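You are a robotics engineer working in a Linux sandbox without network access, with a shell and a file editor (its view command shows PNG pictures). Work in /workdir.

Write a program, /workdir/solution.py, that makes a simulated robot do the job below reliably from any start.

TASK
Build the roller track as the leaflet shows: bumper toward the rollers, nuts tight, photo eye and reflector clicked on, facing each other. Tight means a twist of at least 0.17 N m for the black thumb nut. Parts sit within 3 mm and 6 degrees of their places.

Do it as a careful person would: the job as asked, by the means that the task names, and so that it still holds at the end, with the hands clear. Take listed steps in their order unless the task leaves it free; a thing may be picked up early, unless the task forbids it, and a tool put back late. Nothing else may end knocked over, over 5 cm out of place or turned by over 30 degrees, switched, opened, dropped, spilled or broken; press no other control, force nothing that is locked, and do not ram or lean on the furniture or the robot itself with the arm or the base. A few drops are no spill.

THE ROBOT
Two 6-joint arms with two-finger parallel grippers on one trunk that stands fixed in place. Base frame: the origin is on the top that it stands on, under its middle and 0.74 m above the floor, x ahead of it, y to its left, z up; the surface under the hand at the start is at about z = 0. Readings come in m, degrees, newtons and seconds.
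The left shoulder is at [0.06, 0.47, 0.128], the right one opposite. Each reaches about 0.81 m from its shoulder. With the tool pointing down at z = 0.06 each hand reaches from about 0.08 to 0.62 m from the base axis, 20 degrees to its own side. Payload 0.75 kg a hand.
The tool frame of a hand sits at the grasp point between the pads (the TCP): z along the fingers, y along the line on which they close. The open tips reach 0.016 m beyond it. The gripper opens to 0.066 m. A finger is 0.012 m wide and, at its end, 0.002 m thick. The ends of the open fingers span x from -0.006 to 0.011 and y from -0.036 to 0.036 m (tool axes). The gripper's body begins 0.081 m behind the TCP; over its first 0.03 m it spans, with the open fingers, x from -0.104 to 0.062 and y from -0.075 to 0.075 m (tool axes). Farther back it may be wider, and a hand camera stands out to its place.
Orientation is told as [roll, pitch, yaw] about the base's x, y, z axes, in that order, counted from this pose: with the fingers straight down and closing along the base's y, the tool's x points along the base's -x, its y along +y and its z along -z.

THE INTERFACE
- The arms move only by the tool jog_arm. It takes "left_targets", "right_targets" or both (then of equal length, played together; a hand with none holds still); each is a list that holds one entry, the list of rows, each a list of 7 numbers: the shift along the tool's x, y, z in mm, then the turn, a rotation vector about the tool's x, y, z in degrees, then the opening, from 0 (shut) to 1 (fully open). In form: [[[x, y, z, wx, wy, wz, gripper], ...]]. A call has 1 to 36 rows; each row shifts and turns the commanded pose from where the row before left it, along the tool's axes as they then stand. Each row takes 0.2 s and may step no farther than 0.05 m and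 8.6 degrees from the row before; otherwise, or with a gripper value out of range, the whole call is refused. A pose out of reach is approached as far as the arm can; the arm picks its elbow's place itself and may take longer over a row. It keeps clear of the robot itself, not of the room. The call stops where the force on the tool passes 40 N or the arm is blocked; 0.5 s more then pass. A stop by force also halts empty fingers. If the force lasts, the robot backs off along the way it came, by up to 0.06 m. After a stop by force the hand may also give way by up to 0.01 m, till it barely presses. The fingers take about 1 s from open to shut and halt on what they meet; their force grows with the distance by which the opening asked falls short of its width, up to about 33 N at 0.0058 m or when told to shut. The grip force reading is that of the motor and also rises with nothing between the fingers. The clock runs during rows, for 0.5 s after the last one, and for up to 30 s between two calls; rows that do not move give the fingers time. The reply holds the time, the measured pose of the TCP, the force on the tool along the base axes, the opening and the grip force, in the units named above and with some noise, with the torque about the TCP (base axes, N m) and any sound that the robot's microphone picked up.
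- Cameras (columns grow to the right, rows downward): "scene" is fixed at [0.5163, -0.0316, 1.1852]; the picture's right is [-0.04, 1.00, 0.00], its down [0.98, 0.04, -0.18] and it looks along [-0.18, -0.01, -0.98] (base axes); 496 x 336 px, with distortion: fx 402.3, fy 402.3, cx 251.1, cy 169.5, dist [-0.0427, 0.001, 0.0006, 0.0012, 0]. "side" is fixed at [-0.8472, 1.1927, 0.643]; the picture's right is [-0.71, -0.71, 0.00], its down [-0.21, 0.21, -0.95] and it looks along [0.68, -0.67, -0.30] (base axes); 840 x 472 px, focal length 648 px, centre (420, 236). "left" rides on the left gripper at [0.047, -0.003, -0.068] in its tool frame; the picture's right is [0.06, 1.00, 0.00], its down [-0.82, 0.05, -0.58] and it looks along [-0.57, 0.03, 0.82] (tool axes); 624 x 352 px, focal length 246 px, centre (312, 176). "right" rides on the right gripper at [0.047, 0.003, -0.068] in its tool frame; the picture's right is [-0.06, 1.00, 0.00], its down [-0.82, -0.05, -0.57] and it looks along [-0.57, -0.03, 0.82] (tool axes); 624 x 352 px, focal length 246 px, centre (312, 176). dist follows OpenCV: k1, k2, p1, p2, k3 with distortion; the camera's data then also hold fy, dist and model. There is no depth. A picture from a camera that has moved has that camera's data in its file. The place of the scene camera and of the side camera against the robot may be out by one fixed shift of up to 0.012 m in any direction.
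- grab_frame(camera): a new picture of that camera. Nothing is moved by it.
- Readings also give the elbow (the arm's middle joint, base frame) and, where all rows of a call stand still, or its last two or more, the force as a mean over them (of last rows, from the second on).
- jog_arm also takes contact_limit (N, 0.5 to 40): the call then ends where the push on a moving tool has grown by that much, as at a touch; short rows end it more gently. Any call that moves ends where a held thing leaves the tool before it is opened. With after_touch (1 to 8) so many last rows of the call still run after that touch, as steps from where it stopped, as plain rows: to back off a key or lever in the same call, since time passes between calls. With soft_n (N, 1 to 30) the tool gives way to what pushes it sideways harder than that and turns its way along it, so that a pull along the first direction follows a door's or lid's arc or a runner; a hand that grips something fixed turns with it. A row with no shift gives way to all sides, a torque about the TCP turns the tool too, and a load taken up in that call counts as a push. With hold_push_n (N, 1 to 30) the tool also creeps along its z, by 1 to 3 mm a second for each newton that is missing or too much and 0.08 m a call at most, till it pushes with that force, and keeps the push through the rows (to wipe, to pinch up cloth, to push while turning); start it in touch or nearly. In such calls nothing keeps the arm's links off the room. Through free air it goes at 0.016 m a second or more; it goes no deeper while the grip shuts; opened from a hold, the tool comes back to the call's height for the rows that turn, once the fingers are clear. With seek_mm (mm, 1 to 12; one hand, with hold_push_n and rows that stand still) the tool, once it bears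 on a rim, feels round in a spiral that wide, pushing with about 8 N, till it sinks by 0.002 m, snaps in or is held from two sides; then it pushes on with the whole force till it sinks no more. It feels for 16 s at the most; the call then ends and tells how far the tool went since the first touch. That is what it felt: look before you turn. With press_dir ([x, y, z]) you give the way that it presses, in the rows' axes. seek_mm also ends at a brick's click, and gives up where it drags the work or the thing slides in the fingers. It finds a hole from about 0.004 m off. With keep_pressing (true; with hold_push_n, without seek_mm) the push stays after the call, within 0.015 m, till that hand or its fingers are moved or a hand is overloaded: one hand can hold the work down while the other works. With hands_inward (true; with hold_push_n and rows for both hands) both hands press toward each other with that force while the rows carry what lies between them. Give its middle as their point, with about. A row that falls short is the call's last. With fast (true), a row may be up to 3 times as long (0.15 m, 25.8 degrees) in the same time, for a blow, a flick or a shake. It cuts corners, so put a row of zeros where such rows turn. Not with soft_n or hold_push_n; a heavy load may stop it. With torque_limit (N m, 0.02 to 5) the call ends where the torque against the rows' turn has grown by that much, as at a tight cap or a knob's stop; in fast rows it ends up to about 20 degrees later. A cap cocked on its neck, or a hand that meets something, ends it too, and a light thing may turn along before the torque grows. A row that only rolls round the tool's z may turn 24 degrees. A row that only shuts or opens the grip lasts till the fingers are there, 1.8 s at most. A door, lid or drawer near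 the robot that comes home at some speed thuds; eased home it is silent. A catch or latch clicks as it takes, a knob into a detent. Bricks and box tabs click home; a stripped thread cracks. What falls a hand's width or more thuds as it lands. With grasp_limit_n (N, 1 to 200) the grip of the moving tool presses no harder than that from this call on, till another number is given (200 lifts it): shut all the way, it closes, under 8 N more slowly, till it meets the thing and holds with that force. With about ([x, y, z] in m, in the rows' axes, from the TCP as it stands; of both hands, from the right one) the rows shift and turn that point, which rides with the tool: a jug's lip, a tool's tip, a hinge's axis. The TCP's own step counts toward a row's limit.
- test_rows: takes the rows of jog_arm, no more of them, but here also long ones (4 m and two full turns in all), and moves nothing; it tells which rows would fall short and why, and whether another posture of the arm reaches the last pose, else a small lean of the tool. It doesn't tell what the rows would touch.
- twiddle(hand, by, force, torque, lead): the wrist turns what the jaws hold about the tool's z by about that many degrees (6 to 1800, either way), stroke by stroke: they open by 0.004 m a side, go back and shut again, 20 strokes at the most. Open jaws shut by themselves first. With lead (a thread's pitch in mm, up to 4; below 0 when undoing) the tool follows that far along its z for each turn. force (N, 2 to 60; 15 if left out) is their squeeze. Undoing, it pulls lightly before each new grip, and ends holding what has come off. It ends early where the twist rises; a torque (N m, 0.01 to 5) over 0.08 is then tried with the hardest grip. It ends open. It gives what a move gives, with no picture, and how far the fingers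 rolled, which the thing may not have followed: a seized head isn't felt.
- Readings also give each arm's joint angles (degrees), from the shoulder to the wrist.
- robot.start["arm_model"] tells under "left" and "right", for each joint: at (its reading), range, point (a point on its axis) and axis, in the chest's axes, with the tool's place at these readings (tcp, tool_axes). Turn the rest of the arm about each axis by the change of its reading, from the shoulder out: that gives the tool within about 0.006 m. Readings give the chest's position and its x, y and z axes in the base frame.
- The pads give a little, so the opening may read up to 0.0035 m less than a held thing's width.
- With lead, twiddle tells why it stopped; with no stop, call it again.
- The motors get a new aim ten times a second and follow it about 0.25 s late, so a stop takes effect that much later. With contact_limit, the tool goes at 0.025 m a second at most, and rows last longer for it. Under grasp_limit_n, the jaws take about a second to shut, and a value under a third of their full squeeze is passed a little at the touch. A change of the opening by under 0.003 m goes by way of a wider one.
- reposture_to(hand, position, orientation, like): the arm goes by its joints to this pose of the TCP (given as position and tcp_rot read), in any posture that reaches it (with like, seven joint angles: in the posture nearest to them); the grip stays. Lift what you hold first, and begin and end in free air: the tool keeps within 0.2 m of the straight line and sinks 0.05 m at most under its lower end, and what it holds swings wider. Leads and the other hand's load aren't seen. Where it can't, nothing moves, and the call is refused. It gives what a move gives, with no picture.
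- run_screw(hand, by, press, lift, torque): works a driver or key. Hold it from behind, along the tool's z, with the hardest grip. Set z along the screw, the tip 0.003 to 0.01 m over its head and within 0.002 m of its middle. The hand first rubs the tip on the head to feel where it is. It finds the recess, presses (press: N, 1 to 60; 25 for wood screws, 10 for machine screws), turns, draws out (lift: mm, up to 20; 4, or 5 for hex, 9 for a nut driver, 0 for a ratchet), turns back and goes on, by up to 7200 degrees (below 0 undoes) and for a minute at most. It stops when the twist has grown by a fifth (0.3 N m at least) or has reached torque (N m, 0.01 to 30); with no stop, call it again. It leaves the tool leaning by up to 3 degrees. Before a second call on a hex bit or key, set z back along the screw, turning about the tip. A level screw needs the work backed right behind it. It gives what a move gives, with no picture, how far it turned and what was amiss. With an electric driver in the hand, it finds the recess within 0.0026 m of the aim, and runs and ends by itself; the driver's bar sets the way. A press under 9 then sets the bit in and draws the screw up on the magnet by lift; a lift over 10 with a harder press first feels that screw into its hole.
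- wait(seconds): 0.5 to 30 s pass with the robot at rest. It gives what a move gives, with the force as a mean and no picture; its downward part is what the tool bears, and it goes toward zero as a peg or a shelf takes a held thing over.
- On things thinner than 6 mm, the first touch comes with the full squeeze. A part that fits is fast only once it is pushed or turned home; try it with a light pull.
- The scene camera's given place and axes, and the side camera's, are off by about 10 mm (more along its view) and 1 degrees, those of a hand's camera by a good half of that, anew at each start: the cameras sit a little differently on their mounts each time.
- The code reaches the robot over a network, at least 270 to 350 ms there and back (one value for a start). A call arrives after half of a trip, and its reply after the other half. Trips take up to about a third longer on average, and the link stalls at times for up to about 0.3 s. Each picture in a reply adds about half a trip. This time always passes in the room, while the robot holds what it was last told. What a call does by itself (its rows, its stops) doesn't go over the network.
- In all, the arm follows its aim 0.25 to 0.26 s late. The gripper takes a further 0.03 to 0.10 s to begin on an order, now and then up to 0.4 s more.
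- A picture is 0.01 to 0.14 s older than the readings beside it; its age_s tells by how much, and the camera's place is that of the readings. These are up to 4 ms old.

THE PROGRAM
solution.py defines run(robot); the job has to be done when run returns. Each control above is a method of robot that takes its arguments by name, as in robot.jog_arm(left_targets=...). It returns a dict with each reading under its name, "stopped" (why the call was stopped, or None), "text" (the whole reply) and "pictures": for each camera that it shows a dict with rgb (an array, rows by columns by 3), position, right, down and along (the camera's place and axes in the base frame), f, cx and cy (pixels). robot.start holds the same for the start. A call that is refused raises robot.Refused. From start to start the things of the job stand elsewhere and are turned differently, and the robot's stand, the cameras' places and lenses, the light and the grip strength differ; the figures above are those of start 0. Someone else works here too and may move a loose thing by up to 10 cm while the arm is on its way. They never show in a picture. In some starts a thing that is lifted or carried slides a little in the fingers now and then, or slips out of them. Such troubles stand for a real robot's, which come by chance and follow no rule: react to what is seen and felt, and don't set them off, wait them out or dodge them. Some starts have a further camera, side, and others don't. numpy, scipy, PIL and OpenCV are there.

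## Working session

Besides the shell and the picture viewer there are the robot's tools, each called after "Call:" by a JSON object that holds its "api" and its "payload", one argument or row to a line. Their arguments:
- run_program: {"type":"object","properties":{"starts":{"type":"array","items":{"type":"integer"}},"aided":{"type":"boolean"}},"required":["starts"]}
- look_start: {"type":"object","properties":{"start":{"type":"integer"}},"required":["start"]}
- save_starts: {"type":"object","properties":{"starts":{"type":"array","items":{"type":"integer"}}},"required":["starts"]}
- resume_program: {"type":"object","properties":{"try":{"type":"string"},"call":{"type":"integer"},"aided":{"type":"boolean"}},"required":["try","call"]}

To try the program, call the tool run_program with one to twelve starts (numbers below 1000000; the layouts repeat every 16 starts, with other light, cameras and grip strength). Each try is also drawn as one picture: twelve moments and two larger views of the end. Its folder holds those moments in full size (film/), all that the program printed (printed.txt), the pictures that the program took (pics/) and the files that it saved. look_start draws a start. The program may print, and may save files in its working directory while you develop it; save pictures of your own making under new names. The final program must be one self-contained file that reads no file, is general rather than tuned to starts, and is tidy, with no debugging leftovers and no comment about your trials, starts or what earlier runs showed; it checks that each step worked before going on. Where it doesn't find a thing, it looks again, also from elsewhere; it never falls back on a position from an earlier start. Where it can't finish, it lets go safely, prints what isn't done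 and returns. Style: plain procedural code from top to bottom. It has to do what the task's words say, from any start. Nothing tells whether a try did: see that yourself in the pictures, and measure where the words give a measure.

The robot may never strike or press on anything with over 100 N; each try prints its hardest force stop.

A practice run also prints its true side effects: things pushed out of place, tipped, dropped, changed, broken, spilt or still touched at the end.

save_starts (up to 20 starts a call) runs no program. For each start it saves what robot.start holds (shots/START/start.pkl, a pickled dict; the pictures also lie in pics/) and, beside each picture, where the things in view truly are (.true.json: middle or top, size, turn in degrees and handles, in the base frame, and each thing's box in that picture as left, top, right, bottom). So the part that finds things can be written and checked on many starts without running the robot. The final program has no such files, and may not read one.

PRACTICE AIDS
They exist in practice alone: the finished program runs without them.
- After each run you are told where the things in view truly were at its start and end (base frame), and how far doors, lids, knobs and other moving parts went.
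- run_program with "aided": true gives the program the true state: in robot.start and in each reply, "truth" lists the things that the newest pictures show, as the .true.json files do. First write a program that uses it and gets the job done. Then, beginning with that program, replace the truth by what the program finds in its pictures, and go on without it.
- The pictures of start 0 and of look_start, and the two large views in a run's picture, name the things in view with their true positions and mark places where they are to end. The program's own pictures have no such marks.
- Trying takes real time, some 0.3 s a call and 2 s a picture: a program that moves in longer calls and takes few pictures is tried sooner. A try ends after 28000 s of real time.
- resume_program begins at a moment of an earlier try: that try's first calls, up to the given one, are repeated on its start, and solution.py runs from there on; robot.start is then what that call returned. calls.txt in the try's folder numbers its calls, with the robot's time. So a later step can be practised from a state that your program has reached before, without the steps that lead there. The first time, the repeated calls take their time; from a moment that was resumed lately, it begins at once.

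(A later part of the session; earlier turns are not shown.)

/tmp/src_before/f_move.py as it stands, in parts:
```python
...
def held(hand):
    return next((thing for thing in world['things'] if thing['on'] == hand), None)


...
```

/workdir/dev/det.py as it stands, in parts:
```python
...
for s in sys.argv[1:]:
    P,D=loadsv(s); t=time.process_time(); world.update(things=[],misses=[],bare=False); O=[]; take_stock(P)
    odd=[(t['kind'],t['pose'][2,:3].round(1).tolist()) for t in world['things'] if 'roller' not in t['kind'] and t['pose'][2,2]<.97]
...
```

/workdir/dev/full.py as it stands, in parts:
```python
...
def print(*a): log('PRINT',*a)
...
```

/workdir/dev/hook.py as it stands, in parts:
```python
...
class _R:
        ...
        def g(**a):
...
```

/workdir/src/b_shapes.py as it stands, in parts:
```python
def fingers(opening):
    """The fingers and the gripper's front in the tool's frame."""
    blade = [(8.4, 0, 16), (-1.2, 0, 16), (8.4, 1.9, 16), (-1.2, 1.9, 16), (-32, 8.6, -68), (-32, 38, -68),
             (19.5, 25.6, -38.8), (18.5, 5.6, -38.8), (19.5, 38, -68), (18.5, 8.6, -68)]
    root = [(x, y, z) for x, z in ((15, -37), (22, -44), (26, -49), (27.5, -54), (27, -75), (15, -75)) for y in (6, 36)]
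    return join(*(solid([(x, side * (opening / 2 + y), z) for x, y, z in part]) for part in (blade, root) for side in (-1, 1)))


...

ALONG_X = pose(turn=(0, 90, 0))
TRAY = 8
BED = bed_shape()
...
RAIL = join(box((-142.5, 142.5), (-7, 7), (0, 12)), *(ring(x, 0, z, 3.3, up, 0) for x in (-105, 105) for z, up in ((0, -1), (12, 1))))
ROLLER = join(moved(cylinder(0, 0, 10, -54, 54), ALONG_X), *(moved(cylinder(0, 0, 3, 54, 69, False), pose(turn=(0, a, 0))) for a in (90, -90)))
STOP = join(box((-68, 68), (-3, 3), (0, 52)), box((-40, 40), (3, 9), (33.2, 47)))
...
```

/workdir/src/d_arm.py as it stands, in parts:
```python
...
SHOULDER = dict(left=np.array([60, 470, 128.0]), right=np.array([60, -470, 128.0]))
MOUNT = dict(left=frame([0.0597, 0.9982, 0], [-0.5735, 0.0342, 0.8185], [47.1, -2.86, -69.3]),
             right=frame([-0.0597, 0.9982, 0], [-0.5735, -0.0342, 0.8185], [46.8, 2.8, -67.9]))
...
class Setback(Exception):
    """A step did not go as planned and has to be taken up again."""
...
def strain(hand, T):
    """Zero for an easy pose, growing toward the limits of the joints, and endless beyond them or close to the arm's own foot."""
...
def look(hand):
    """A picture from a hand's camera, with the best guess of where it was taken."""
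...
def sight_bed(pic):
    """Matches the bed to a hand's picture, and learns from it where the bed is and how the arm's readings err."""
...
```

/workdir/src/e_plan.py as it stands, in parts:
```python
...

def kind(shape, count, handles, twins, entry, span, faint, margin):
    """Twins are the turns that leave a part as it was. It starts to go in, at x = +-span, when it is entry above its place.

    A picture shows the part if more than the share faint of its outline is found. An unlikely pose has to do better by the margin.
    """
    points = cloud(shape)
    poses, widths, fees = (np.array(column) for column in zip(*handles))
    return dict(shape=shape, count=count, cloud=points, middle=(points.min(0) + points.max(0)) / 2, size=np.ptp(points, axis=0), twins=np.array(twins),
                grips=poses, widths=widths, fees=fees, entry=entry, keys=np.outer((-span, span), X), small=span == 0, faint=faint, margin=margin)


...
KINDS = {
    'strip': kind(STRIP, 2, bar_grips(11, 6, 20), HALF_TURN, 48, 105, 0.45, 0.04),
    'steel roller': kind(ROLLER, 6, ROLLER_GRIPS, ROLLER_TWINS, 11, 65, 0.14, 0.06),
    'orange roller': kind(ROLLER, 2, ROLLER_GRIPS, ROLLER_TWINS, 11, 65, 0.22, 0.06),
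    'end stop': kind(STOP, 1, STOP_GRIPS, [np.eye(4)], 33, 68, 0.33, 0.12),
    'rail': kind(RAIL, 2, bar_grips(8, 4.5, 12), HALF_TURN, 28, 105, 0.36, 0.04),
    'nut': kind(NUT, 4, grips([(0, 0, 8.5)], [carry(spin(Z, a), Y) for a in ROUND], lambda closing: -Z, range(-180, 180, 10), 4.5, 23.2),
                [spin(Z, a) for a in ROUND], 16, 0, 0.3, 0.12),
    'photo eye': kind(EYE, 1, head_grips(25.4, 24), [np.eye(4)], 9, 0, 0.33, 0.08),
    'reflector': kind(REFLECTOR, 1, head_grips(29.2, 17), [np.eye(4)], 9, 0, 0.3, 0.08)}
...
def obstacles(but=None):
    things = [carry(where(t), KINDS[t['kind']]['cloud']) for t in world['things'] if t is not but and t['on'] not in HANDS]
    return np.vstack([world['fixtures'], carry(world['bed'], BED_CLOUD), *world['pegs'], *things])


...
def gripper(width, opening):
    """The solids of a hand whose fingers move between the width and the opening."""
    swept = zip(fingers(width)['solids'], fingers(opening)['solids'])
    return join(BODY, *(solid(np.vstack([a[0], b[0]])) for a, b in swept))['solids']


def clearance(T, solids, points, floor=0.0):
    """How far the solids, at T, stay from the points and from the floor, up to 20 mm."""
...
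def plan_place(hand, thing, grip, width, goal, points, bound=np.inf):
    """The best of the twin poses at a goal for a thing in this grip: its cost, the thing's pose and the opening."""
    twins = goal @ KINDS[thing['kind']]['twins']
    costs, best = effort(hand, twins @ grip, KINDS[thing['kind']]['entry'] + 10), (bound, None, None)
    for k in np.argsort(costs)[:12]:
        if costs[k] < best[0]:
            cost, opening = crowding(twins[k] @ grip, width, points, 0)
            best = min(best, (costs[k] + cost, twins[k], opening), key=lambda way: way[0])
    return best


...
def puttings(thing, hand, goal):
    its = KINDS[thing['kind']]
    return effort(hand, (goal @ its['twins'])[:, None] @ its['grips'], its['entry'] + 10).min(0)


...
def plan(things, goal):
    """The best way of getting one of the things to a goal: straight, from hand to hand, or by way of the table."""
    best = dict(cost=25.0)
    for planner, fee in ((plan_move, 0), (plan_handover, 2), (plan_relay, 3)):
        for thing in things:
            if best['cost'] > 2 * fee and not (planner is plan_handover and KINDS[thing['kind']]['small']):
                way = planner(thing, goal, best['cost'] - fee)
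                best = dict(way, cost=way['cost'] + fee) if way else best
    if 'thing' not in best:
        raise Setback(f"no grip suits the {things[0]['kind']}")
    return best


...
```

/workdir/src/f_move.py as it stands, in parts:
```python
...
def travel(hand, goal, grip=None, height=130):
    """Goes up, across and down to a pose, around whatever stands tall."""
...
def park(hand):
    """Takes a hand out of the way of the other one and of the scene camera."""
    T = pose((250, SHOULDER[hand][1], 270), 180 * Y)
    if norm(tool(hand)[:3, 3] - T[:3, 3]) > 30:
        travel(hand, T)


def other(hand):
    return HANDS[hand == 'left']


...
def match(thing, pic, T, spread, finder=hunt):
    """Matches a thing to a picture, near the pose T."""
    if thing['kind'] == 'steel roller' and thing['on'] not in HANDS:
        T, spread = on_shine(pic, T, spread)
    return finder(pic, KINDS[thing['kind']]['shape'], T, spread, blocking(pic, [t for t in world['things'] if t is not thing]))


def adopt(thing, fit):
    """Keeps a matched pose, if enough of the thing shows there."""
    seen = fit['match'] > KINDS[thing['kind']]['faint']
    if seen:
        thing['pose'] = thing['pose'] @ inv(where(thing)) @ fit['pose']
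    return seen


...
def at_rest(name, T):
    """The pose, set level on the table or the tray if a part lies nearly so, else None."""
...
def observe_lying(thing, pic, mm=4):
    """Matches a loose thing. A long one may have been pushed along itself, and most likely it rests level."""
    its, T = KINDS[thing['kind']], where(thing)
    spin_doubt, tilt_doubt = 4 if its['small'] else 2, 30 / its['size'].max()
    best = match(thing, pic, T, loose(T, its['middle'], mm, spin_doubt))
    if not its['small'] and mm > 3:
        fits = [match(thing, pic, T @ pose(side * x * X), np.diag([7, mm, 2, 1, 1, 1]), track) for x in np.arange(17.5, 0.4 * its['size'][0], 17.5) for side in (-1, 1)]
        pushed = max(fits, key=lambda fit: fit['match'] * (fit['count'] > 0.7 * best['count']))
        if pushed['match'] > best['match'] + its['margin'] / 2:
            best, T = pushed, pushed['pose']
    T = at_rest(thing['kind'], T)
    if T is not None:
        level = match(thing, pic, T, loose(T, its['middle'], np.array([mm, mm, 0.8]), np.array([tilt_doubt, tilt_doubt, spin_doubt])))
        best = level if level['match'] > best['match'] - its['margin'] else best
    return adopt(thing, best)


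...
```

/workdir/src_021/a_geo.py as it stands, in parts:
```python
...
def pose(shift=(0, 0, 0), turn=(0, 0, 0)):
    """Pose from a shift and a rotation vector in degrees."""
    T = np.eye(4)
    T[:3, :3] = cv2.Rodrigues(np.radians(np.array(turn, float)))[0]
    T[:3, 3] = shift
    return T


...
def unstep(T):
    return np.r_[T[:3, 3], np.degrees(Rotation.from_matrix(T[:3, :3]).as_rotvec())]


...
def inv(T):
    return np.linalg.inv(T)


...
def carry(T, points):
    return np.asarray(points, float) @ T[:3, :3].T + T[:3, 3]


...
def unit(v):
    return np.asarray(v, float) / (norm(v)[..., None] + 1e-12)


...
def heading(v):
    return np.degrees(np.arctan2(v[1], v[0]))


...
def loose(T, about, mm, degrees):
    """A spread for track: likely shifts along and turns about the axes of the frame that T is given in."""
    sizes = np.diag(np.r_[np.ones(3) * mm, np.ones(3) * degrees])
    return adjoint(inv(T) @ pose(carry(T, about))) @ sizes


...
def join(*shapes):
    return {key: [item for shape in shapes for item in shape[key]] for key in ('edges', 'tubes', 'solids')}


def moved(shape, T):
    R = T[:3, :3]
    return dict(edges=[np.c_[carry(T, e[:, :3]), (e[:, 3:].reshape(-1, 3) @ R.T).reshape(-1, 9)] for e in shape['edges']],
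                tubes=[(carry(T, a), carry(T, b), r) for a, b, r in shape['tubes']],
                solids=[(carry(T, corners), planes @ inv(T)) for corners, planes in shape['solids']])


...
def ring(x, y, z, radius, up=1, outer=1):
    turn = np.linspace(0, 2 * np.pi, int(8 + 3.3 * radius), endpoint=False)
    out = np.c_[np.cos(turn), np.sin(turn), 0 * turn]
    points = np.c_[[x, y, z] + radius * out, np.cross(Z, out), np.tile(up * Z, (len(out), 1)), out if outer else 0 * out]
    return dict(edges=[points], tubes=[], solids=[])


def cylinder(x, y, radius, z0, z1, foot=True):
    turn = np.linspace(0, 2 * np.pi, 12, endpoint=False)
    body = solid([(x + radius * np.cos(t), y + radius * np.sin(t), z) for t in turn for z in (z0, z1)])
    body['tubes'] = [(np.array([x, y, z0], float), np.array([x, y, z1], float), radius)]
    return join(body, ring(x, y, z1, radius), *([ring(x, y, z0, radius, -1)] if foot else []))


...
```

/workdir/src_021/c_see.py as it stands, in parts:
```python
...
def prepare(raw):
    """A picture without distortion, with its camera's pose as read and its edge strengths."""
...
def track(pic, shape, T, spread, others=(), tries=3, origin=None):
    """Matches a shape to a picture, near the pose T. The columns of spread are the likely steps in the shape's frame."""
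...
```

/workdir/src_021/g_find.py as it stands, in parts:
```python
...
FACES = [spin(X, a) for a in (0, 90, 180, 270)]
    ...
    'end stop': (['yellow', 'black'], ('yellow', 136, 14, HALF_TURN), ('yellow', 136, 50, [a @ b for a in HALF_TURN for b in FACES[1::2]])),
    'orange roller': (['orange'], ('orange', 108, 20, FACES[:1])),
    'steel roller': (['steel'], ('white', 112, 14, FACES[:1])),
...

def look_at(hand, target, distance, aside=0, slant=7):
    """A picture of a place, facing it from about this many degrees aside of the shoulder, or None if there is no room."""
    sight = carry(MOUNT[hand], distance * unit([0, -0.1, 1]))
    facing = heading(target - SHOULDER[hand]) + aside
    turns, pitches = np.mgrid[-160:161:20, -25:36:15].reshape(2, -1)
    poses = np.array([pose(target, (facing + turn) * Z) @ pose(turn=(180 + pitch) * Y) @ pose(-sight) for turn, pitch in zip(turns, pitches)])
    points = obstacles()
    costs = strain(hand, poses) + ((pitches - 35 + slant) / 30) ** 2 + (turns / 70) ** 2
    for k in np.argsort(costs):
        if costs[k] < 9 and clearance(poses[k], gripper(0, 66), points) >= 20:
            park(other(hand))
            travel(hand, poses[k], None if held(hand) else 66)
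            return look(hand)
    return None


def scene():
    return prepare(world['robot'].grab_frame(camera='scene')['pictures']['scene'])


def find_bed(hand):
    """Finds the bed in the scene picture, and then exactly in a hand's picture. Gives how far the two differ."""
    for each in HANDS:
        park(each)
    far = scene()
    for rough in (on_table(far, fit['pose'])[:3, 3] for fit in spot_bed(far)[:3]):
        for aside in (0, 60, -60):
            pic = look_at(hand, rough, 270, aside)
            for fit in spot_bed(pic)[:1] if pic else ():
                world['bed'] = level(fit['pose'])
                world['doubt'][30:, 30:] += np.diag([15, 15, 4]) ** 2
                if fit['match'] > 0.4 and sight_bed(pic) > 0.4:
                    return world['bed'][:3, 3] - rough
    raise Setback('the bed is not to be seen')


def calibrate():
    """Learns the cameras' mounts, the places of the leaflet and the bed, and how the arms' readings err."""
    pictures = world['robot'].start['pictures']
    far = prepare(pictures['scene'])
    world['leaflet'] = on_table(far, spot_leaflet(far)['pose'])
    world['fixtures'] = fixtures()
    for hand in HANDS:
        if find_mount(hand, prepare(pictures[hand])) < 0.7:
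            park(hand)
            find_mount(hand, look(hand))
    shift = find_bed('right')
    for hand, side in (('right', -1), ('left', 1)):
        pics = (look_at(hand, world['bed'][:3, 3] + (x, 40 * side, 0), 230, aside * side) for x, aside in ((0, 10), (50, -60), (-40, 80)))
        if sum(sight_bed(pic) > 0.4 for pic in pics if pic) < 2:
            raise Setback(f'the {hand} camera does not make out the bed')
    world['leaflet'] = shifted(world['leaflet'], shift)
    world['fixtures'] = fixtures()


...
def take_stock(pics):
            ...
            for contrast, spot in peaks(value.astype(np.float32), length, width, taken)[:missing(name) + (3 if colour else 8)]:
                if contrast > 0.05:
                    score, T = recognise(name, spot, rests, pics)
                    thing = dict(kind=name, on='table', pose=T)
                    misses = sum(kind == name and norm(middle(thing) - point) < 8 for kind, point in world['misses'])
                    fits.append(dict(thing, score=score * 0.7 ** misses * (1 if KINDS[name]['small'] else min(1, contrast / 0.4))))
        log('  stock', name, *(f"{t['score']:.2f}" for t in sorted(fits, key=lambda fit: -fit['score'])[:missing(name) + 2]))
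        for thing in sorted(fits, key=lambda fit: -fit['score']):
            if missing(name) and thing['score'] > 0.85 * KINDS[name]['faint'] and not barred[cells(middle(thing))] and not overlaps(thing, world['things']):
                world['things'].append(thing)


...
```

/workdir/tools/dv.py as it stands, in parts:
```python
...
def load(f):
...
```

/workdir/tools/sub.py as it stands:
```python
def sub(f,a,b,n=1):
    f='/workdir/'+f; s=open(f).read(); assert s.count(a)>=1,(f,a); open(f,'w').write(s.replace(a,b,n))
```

```bash
cd /workdir && cat > dev/rolvar.py <<'E'
exec(open('/workdir/tools/dv.py').read())
def mk(rim,cap,B=55,L=55.9):
    end=join(ring(0,0,L,rim),*([ring(0,0,56.2,cap,1,0)] if cap else []),ring(0,0,56.2,2.95,1,0),cylinder(0,0,2.95,56.2,69,False))
    return join(moved(dict(cylinder(0,0,10,-B,B),edges=[]),ALONG_X),*(moved(end,pose(turn=(0,a,0))) for a in (90,-90)))
for name,LST in (('orange',[('58',82),('58',88),('59',130),('54',42),('54',48),('66',81),('66',87),('59',143),('59',137),('59',150)]),('steel',[('58',66),('59',118),('66',41),('58',47),('58',53),('58',60),('58',72),('66',55),('66',61),('66',74),('62',41),('54',86),('54',80)])):
    pics=[];Ts=[]
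    for run,no in LST:
        r=pickle.load(open(f'runs/021_start{run}/p{no:03d}.pkl','rb')); p=prepare(r['raw']); p['pose']=r['pose']; p['fingers']=moved(fingers(r['opening']),inv(r['mount']))['solids']
        pics.append(p); Ts.append(r['pose']@r['fits'][0]['view'])
    ref=None
    for a in ((9.7,8.2,53),(9.1,8.9,53),(9.6,8.5,55),(9.6,8.5,53),(9.8,8.2,55),(9.8,8.5,55),(9.1,0,53,56.05),(9.1,0,55,56.05),(9.4,8.5,55),(10,9,55,55)):
        S=mk(*a); F=[track(p,S,T,np.diag([3,.5,3,.1,2,.3])) for p,T in zip(pics,Ts)]
        ref=ref or F
        d=np.array([unstep(inv(f['pose'])@g['pose']) for f,g in zip(ref,F)])
        print(name,a,'%.3f'%np.mean([f['match'] for f in F]),'min %.2f'%min(f['match'] for f in F),'rms',np.sqrt((d**2).mean(0))[[0,1,2,4]])
E
python dev/rolvar.py
```

```text
orange (9.7, 8.2, 53) 0.574 min 0.39 rms [0. 0. 0. 0.]
orange (9.1, 8.9, 53) 0.602 min 0.44 rms [0.1  0.03 0.23 0.59]
orange (9.6, 8.5, 55) 0.583 min 0.40 rms [0.06 0.02 0.15 0.18]
orange (9.6, 8.5, 53) 0.579 min 0.40 rms [0.06 0.02 0.13 0.18]
orange (9.8, 8.2, 55) 0.573 min 0.40 rms [0.02 0.01 0.07 0.1 ]
orange (9.8, 8.5, 55) 0.574 min 0.39 rms [0.06 0.02 0.18 0.16]
orange (9.1, 0, 53, 56.05) 0.615 min 0.43 rms [0.14 0.05 0.23 0.55]
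orange (9.1, 0, 55, 56.05) 0.617 min 0.44 rms [0.14 0.05 0.24 0.55]
orange (9.4, 8.5, 55) 0.592 min 0.41 rms [0.06 0.03 0.15 0.32]
orange (10, 9, 55, 55) 0.538 min 0.40 rms [0.45 0.04 0.23 0.38]
steel (9.7, 8.2, 53) 0.556 min 0.40 rms [0. 0. 0. 0.]
steel (9.1, 8.9, 53) 0.534 min 0.41 rms [0.7  0.1  0.71 0.68]
steel (9.6, 8.5, 55) 0.550 min 0.41 rms [0.3  0.04 0.3  0.21]
steel (9.6, 8.5, 53) 0.548 min 0.39 rms [0.32 0.04 0.31 0.22]
steel (9.8, 8.2, 55) 0.559 min 0.41 rms [0.03 0.01 0.09 0.04]
steel (9.8, 8.5, 55) 0.553 min 0.41 rms [0.27 0.04 0.33 0.14]
steel (9.1, 0, 53, 56.05) 0.543 min 0.41 rms [0.59 0.08 0.59 0.63]
steel (9.1, 0, 55, 56.05) 0.546 min 0.42 rms [0.58 0.08 0.58 0.6 ]
steel (9.4, 8.5, 55) 0.545 min 0.40 rms [0.38 0.05 0.36 0.34]
steel (10, 9, 55, 55) 0.499 min 0.39 rms [0.51 0.1  0.67 0.74]
```

```bash
cd /workdir && for s in 58 59; do echo == $s; awk '/===== tighten/{c++} c==1' runs/021_start$s/log.txt | grep -E "ROLLED|NUT [TF]|HARD|TWIDDLE|STROKES|PRINT| > " | cut -c1-210 | head -42; done
```

```text
== 58
== 59
[680 1430s] STROKES right -150 150
[682 1437s] NUT True [-0.36 -0.53  5.18]
[686 1447s] ROLLED 0.02 21.6 [-0.01 -0.48  2.66]
[689 1452s] NUT True [-0.52 -0.1   5.16]
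[694 1461s] ROLLED 0.01 23.099999999999998 [-0.45 -0.04  6.84]
[697 1466s] NUT True [-0.37 -0.01  4.77]
[701 1476s] ROLLED 0.05 23.099999999999998 [ 0.09 -0.29  4.48]
[704 1480s] NUT True [-0.45  0.04  3.74]
[709 1490s] ROLLED 0.08 21.8 [ 0.41 -0.21  4.02]
[712 1495s] NUT True [-0.4  -0.04  2.9 ]
[719 1506s] ROLLED 0.02 23.400000000000002 [-1.13 -0.32  2.97]
[722 1511s] NUT True [-0.62 -0.01  2.  ]
[725 1520s] ROLLED 0.02 21.6 [-1.98  0.24  2.21]
[728 1525s] NUT True [-0.58  0.13  1.54]
[733 1534s] ROLLED 0.08 23.099999999999998 [-0.29 -0.34  0.53]
[736 1539s] NUT True [-0.48  0.    0.53]
[743 1555s] HARD 0.37 False 21.3 [-0.3  0.   0.5] [-0.04  1.08  1.32]
[745 1557s] NUT True [-0.41 -1.13 -0.2 ]
[749 1567s]   > jog_arm {'torque_limit': 0.3} F [-3.2, -2.6, 0.4] M [0.15, -0.23, -0.27] open 0.0213 33.3 stopped in row 8 (right hand): the torque grew by the amount asked; the commanded pose is now the measur
[749 1567s] HARD -0.27 True 21.3 [-3.2 -2.6  0.4] [ 0.33 -0.31 -0.  ]
[751 1568s] NUT True [ 0.13 -0.9  -0.45]
[758 1578s]   > jog_arm {'torque_limit': 0.3} F [5.6, 7.3, 5.1] M [-0.29, 0.17, -0.22] open 0.0229 32.9 stopped in row 3 (right hand): the torque grew by the amount asked; the commanded pose is now the measured
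[758 1578s] HARD -0.22 True 22.9 [5.6 7.3 5.1] [-1.17 -0.72  0.29]
[760 1580s] NUT False [0. 0. 0.]
[760 1580s] PRINT tighten the nut: a nut is not to be seen on its stud
[763 1585s] STROKES right -150 150
[765 1590s] NUT True [-0.43 -0.05  0.08]
[773 1602s]   > jog_arm {'torque_limit': 0.3} F [-3.7, -2.7, -0.1] M [0.15, -0.23, -0.25] open 0.0229 32.4 stopped in row 3 (right hand): the torque grew by the amount asked; the commanded pose is now the measu
[773 1602s] HARD -0.25 True 22.9 [-3.7 -2.7 -0.1] [ 0.14 -0.5   1.05]
[775 1604s] NUT False [-0.   -0.    0.08]
[775 1604s] PRINT tighten the nut: a nut is not to be seen on its stud
[778 1609s] STROKES right -150 150
[780 1613s] NUT True [-0.4  -0.17  0.03]
[785 1624s]   > jog_arm {'torque_limit': 0.3} F [-3.1, -3.4, -0.4] M [0.15, -0.22, -0.21] open 0.0213 32.8 stopped in row 9 (right hand): the torque grew by the amount asked; the commanded pose is now the measu
[785 1624s] HARD -0.21 True 21.3 [-3.1 -3.4 -0.4] [-0.77  0.13  2.04]
[787 1626s] NUT True [ 0.2  -0.32 -0.66]
[790 1632s]   > jog_arm {'torque_limit': 0.3} F [-2.8, -3.3, -0.4] M [0.21, -0.02, -0.15] open 0.0224 32.5 stopped in row 3 (right hand): the torque grew by the amount asked; the commanded pose is now the measu
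[790 1632s] HARD -0.15 True 22.4 [-2.8 -3.3 -0.4] [ 0.73  0.   -0.79]
[792 1634s] NUT False [0. 0. 0.]
[792 1634s] PRINT tighten the nut: a nut is not to be seen on its stud
[795 1639s] STROKES right -150 150
[797 1643s] NUT True [-0.49  0.03  0.1 ]
```

```bash
cd /workdir && cat > /tmp/e1.py <<'E'
exec(open('/workdir/tools/sub.py').read())
sub('src/b_shapes.py',"""ALONG_X = pose(turn=(0, 90, 0))
""","""def roller_shape():
    end = join(ring(0, 0, 55.9, 9.7), ring(0, 0, 56.2, 8.3, 1, 0), ring(0, 0, 56.2, 2.95, 1, 0), cylinder(0, 0, 2.95, 56.2, 69, False))
    return join(moved(dict(cylinder(0, 0, 10, -55, 55), edges=[]), ALONG_X), moved(end, ALONG_X), moved(end, inv(ALONG_X)))


ALONG_X = pose(turn=(0, 90, 0))
""")
sub('src/b_shapes.py',"ROLLER = join(moved(cylinder(0, 0, 10, -54, 54), ALONG_X), *(moved(cylinder(0, 0, 3, 54, 69, False), pose(turn=(0, a, 0))) for a in (90, -90)))","ROLLER = roller_shape()")
f='src/e_plan.py'
sub(f,'''def kind(shape, count, handles, twins, entry, span, faint, margin):
    """Twins are the turns that leave a part as it was. It starts to go in, at x = +-span, when it is entry above its place.
''','''def kind(shape, count, handles, twins, rims, span, faint, margin):
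    """Twins are the turns that leave a part as it was. It has to clear rims, at x = +-span, at these heights above its place.
''')
sub(f,"entry=entry, keys","rims=rims, keys")
sub(f,"HALF_TURN, 48, 105","HALF_TURN, [48], 105")
sub(f,"ROLLER_TWINS, 11, 65, 0.14, 0.06","ROLLER_TWINS, [17, 11], 65, 0.3, 0.06")
sub(f,"ROLLER_TWINS, 11, 65, 0.22, 0.06","ROLLER_TWINS, [17, 11], 65, 0.3, 0.06")
sub(f,"[np.eye(4)], 33, 68","[np.eye(4)], [33], 68")
sub(f,"HALF_TURN, 28, 105","HALF_TURN, [28], 105")
sub(f,"ROUND], 16, 0,","ROUND], [16], 0,")
sub(f,"[np.eye(4)], 9, 0,","[np.eye(4)], [9], 0,",2)
sub(f,"KINDS[thing['kind']]['entry'] + 10","KINDS[thing['kind']]['rims'][0] + 10")
sub(f,"its['entry'] + 10","its['rims'][0] + 10")
sub(f,'''    if 'thing' not in best:
        raise Setback(f"no grip suits the {things[0]['kind']}")
    return best
''','''    return best if 'thing' in best else None
''')
sub(f,"straight, from hand to hand, or by way of the table.","straight, from hand to hand, or by way of the table. Else None.")
f='src/f_move.py'
sub(f,'''    T = at_rest(thing['kind'], T)
    if T is not None:
        level = match(thing, pic, T, loose(T, its['middle'], np.array([mm, mm, 0.8]), np.array([tilt_doubt, tilt_doubt, spin_doubt])))
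        best = level if level['match'] > best['match'] - its['margin'] else best
    return adopt(thing, best)
''','''    rests = [rest for rest in (at_rest(thing['kind'], T), at_rest(thing['kind'], best['pose'])) if rest is not None]
    fits = [match(thing, pic, T, loose(T, its['middle'], np.array([mm, mm, 0.8]), np.array([tilt_doubt, tilt_doubt, spin_doubt]))) for T in rests]
    return adopt(thing, max(fits + [best], key=lambda fit: fit['match'] - its['margin'] * (fit is best)))
''')
f='src/g_find.py'
sub(f,"('orange', 108, 20, FACES[:1])","('orange', 110, 20, FACES[:1])")
s=open('/workdir/'+f).read()
a=s.index('def look_at('); b=s.index('def scene(')
s=s[:a]+'''def viewpoint(hand, target, distance, aside, slant, points):
    """A pose for seeing a place from about this many degrees aside of the shoulder, clear of the points, or None."""
    sight = carry(MOUNT[hand], distance * unit([0, -0.1, 1]))
    facing = heading(target - SHOULDER[hand]) + aside
    turns, pitches = np.mgrid[-160:161:20, -40:36:15].reshape(2, -1)
    poses = np.array([pose(target, (facing + turn) * Z) @ pose(turn=(180 + pitch) * Y) @ pose(-sight) for turn, pitch in zip(turns, pitches)])
    costs = strain(hand, poses) + ((pitches - 35 + slant) / 30) ** 2 + (turns / 70) ** 2
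    return next((poses[k] for k in np.argsort(costs) if costs[k] < 9 and clearance(poses[k], gripper(0, 66), points) >= 20), None)


def look_at(hand, target, distance, aside=0, slant=7):
    """A picture of a place, or None if there is no room to take it."""
    view = viewpoint(hand, target, distance, aside, slant, obstacles())
    if view is None:
        return None
    park(other(hand))
    travel(hand, view, None if held(hand) else 66)
    return look(hand)


'''+s[b:]
open('/workdir/'+f,'w').write(s)
sub(f,"if fit['match'] > 0.4 and sight_bed(pic) > 0.4:","if fit['match'] > 0.35 and sight_bed(pic)['match'] > 0.35:")
sub(f,"sum(sight_bed(pic) > 0.4 for pic","sum(sight_bed(pic)['match'] > 0.4 for pic")
E
python /tmp/e1.py && sed -i 's/^def log(\*a): O.append.*/def log(*a): O.append(a[1][:3]+" "+" ".join(a[2:][-4:]).replace("0.","."))/; s/world.update(things=\[\],misses=\[\],bare=False)/world.update(things=[],misses=[],bare=False,pegs=[],strays=set(),bad_grips=[],surveys=1)/' dev/det.py && cp src/g_find.py /tmp/g_mid.py && sed -i "s/thing\['score'\] > 0.85 \* KINDS\[name\]\['faint'\]/thing['score'] > 0.1/" src/g_find.py && (python dev/det.py 32 49 66 51 36 37 54 39 > /tmp/d1.txt 2>&1 & python dev/det.py 56 41 58 59 28 29 62 31 > /tmp/d2.txt 2>&1; wait; cat /tmp/d1.txt /tmp/d2.txt)
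```

```text
32 0 20 19s [] [] 
     rai .75 .71 .08 .06, str .52 .52 .09 .09, end .53 .09 .09, ora .50 .49 .05 .04, ste .27 .18 .06 .04, pho .35, nut .63 .63 .55 .54, ref .38 .24 .20
49 1 19 21s [] [] 
     rai .82 .78 .07 .03, str .61 .52 .12 .09, end .58 .10 .07, ora .43 .40 .06 .05, ste .29 .27 .16 .08, pho .54, nut .59 .53 .51 .51, ref .59 .22 .18
66 2 20 21s [] [('photo eye', [-1.0, 0.0, 0.1])] 
     rai .80 .65 .13 .10, str .53 .53 .07 .06, end .54 .16 .02, ora .46 .41 .05 .05, ste .33 .30 .11 .05, pho .45, nut .59 .58 .58 .53, ref .43 .43 .25
51 3 20 23s [] [('nut', [0.1, 0.6, 0.8])] 
     rai .77 .62 .04 .02, str .63 .60 .16 .11, end .53 .09 .08, ora .52 .49 .05 .05, ste .33 .23 .07 .07, pho .48, nut .65 .65 .62 .62, ref .43 .19 .19
36 4 20 24s [] [] 
     rai .82 .78 .08 .05, str .57 .55 .09 .08, end .39 .32 .05, ora .50 .49 .06 .06, ste .39 .37 .06 .05, pho .48, nut .68 .68 .63 .63, ref .43 .43 .20
37 5 20 27s [] [('nut', [0.0, 1.0, 0.0])] 
     rai .80 .76 .12 .11, str .52 .52 .17 .09, end .59 .08 .05, ora .47 .39 .05 .04, ste .36 .32 .08 .07, pho .54, nut .56 .49 .48 .42, ref .50 .19 .18
54 6 20 26s [] [('reflector', [1.0, -0.1, -0.2])] 
     rai .81 .78 .07 .06, str .58 .55 .07 .07, end .58 .10 .08, ora .43 .42 .05 .04, ste .29 .25 .07 .05, pho .52, nut .62 .58 .58 .54, ref .27 .26 .19
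39 7 20 25s [] [] 
     rai .78 .72 .12 .10, str .60 .59 .12 .08, end .57 .20 .02, ora .50 .50 .04 .04, ste .42 .38 .10 .10, pho .53, nut .66 .65 .65 .62, ref .39 .24 .23
56 8 20 20s ['steel roller'] [('reflector', [-0.1, 0.3, 1.0])] 
     rai .79 .74 .22 .10, str .55 .52 .18 .06, end .54 .10 .09, ora .48 .44 .05 .04, ste .31 .08 .07 .06, pho .46, nut .63 .63 .63 .62, ref .36 .18 .16
41 9 20 22s [] [] 
     rai .80 .77 .07 .04, str .58 .54 .06 .06, end .53 .09 .08, ora .49 .42 .05 .04, ste .25 .24 .08 .04, pho .38, nut .60 .60 .60 .59, ref .41 .40 .17
58 10 20 20s [] [] 
     rai .74 .71 .11 .10, str .50 .48 .11 .05, end .27 .11 .09, ora .50 .46 .06 .05, ste .36 .21 .10 .09, pho .40, nut .71 .67 .67 .67, ref .49 .31 .24
59 11 20 25s [] [] 
     rai .83 .76 .19 .16, str .51 .48 .13 .10, end .55 .11 .09, ora .44 .38 .05 .04, ste .21 .20 .08 .07, pho .39, nut .48 .47 .44 .44, ref .40 .37 .21
28 12 20 26s [] [] 
     rai .78 .76 .07 .04, str .48 .44 .16 .08, end .51 .08 .04, ora .44 .36 .05 .04, ste .22 .15 .08 .05, pho .37 .36, nut .57 .56 .51 .51, ref .40 .20 .17
29 13 20 26s [] [('reflector', [1.0, -0.0, -0.0])] 
     rai .83 .79 .09 .08, str .52 .52 .11 .09, end .55 .09 .09, ora .48 .41 .05 .04, ste .32 .30 .05 .04, pho .49 .47, nut .63 .63 .63 .63, ref .48 .19 .19
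62 14 20 25s [] [] 
     rai .74 .67 .15 .07, str .61 .52 .10 .08, end .37 .13 .07, ora .44 .42 .04 .03, ste .28 .21 .08 .06, pho .60 .58, nut .57 .56 .53 .52, ref .51 .51 .19
31 15 20 24s [] [('strip', [0.0, -1.0, -0.0])] 
     rai .84 .75 .09 .05, str .60 .53 .10 .10, end .58 .10 .09, ora .40 .32 .05 .03, ste .25 .22 .15 .07, pho .51 .50, nut .51 .46 .46 .45, ref .61 .22 .20
```

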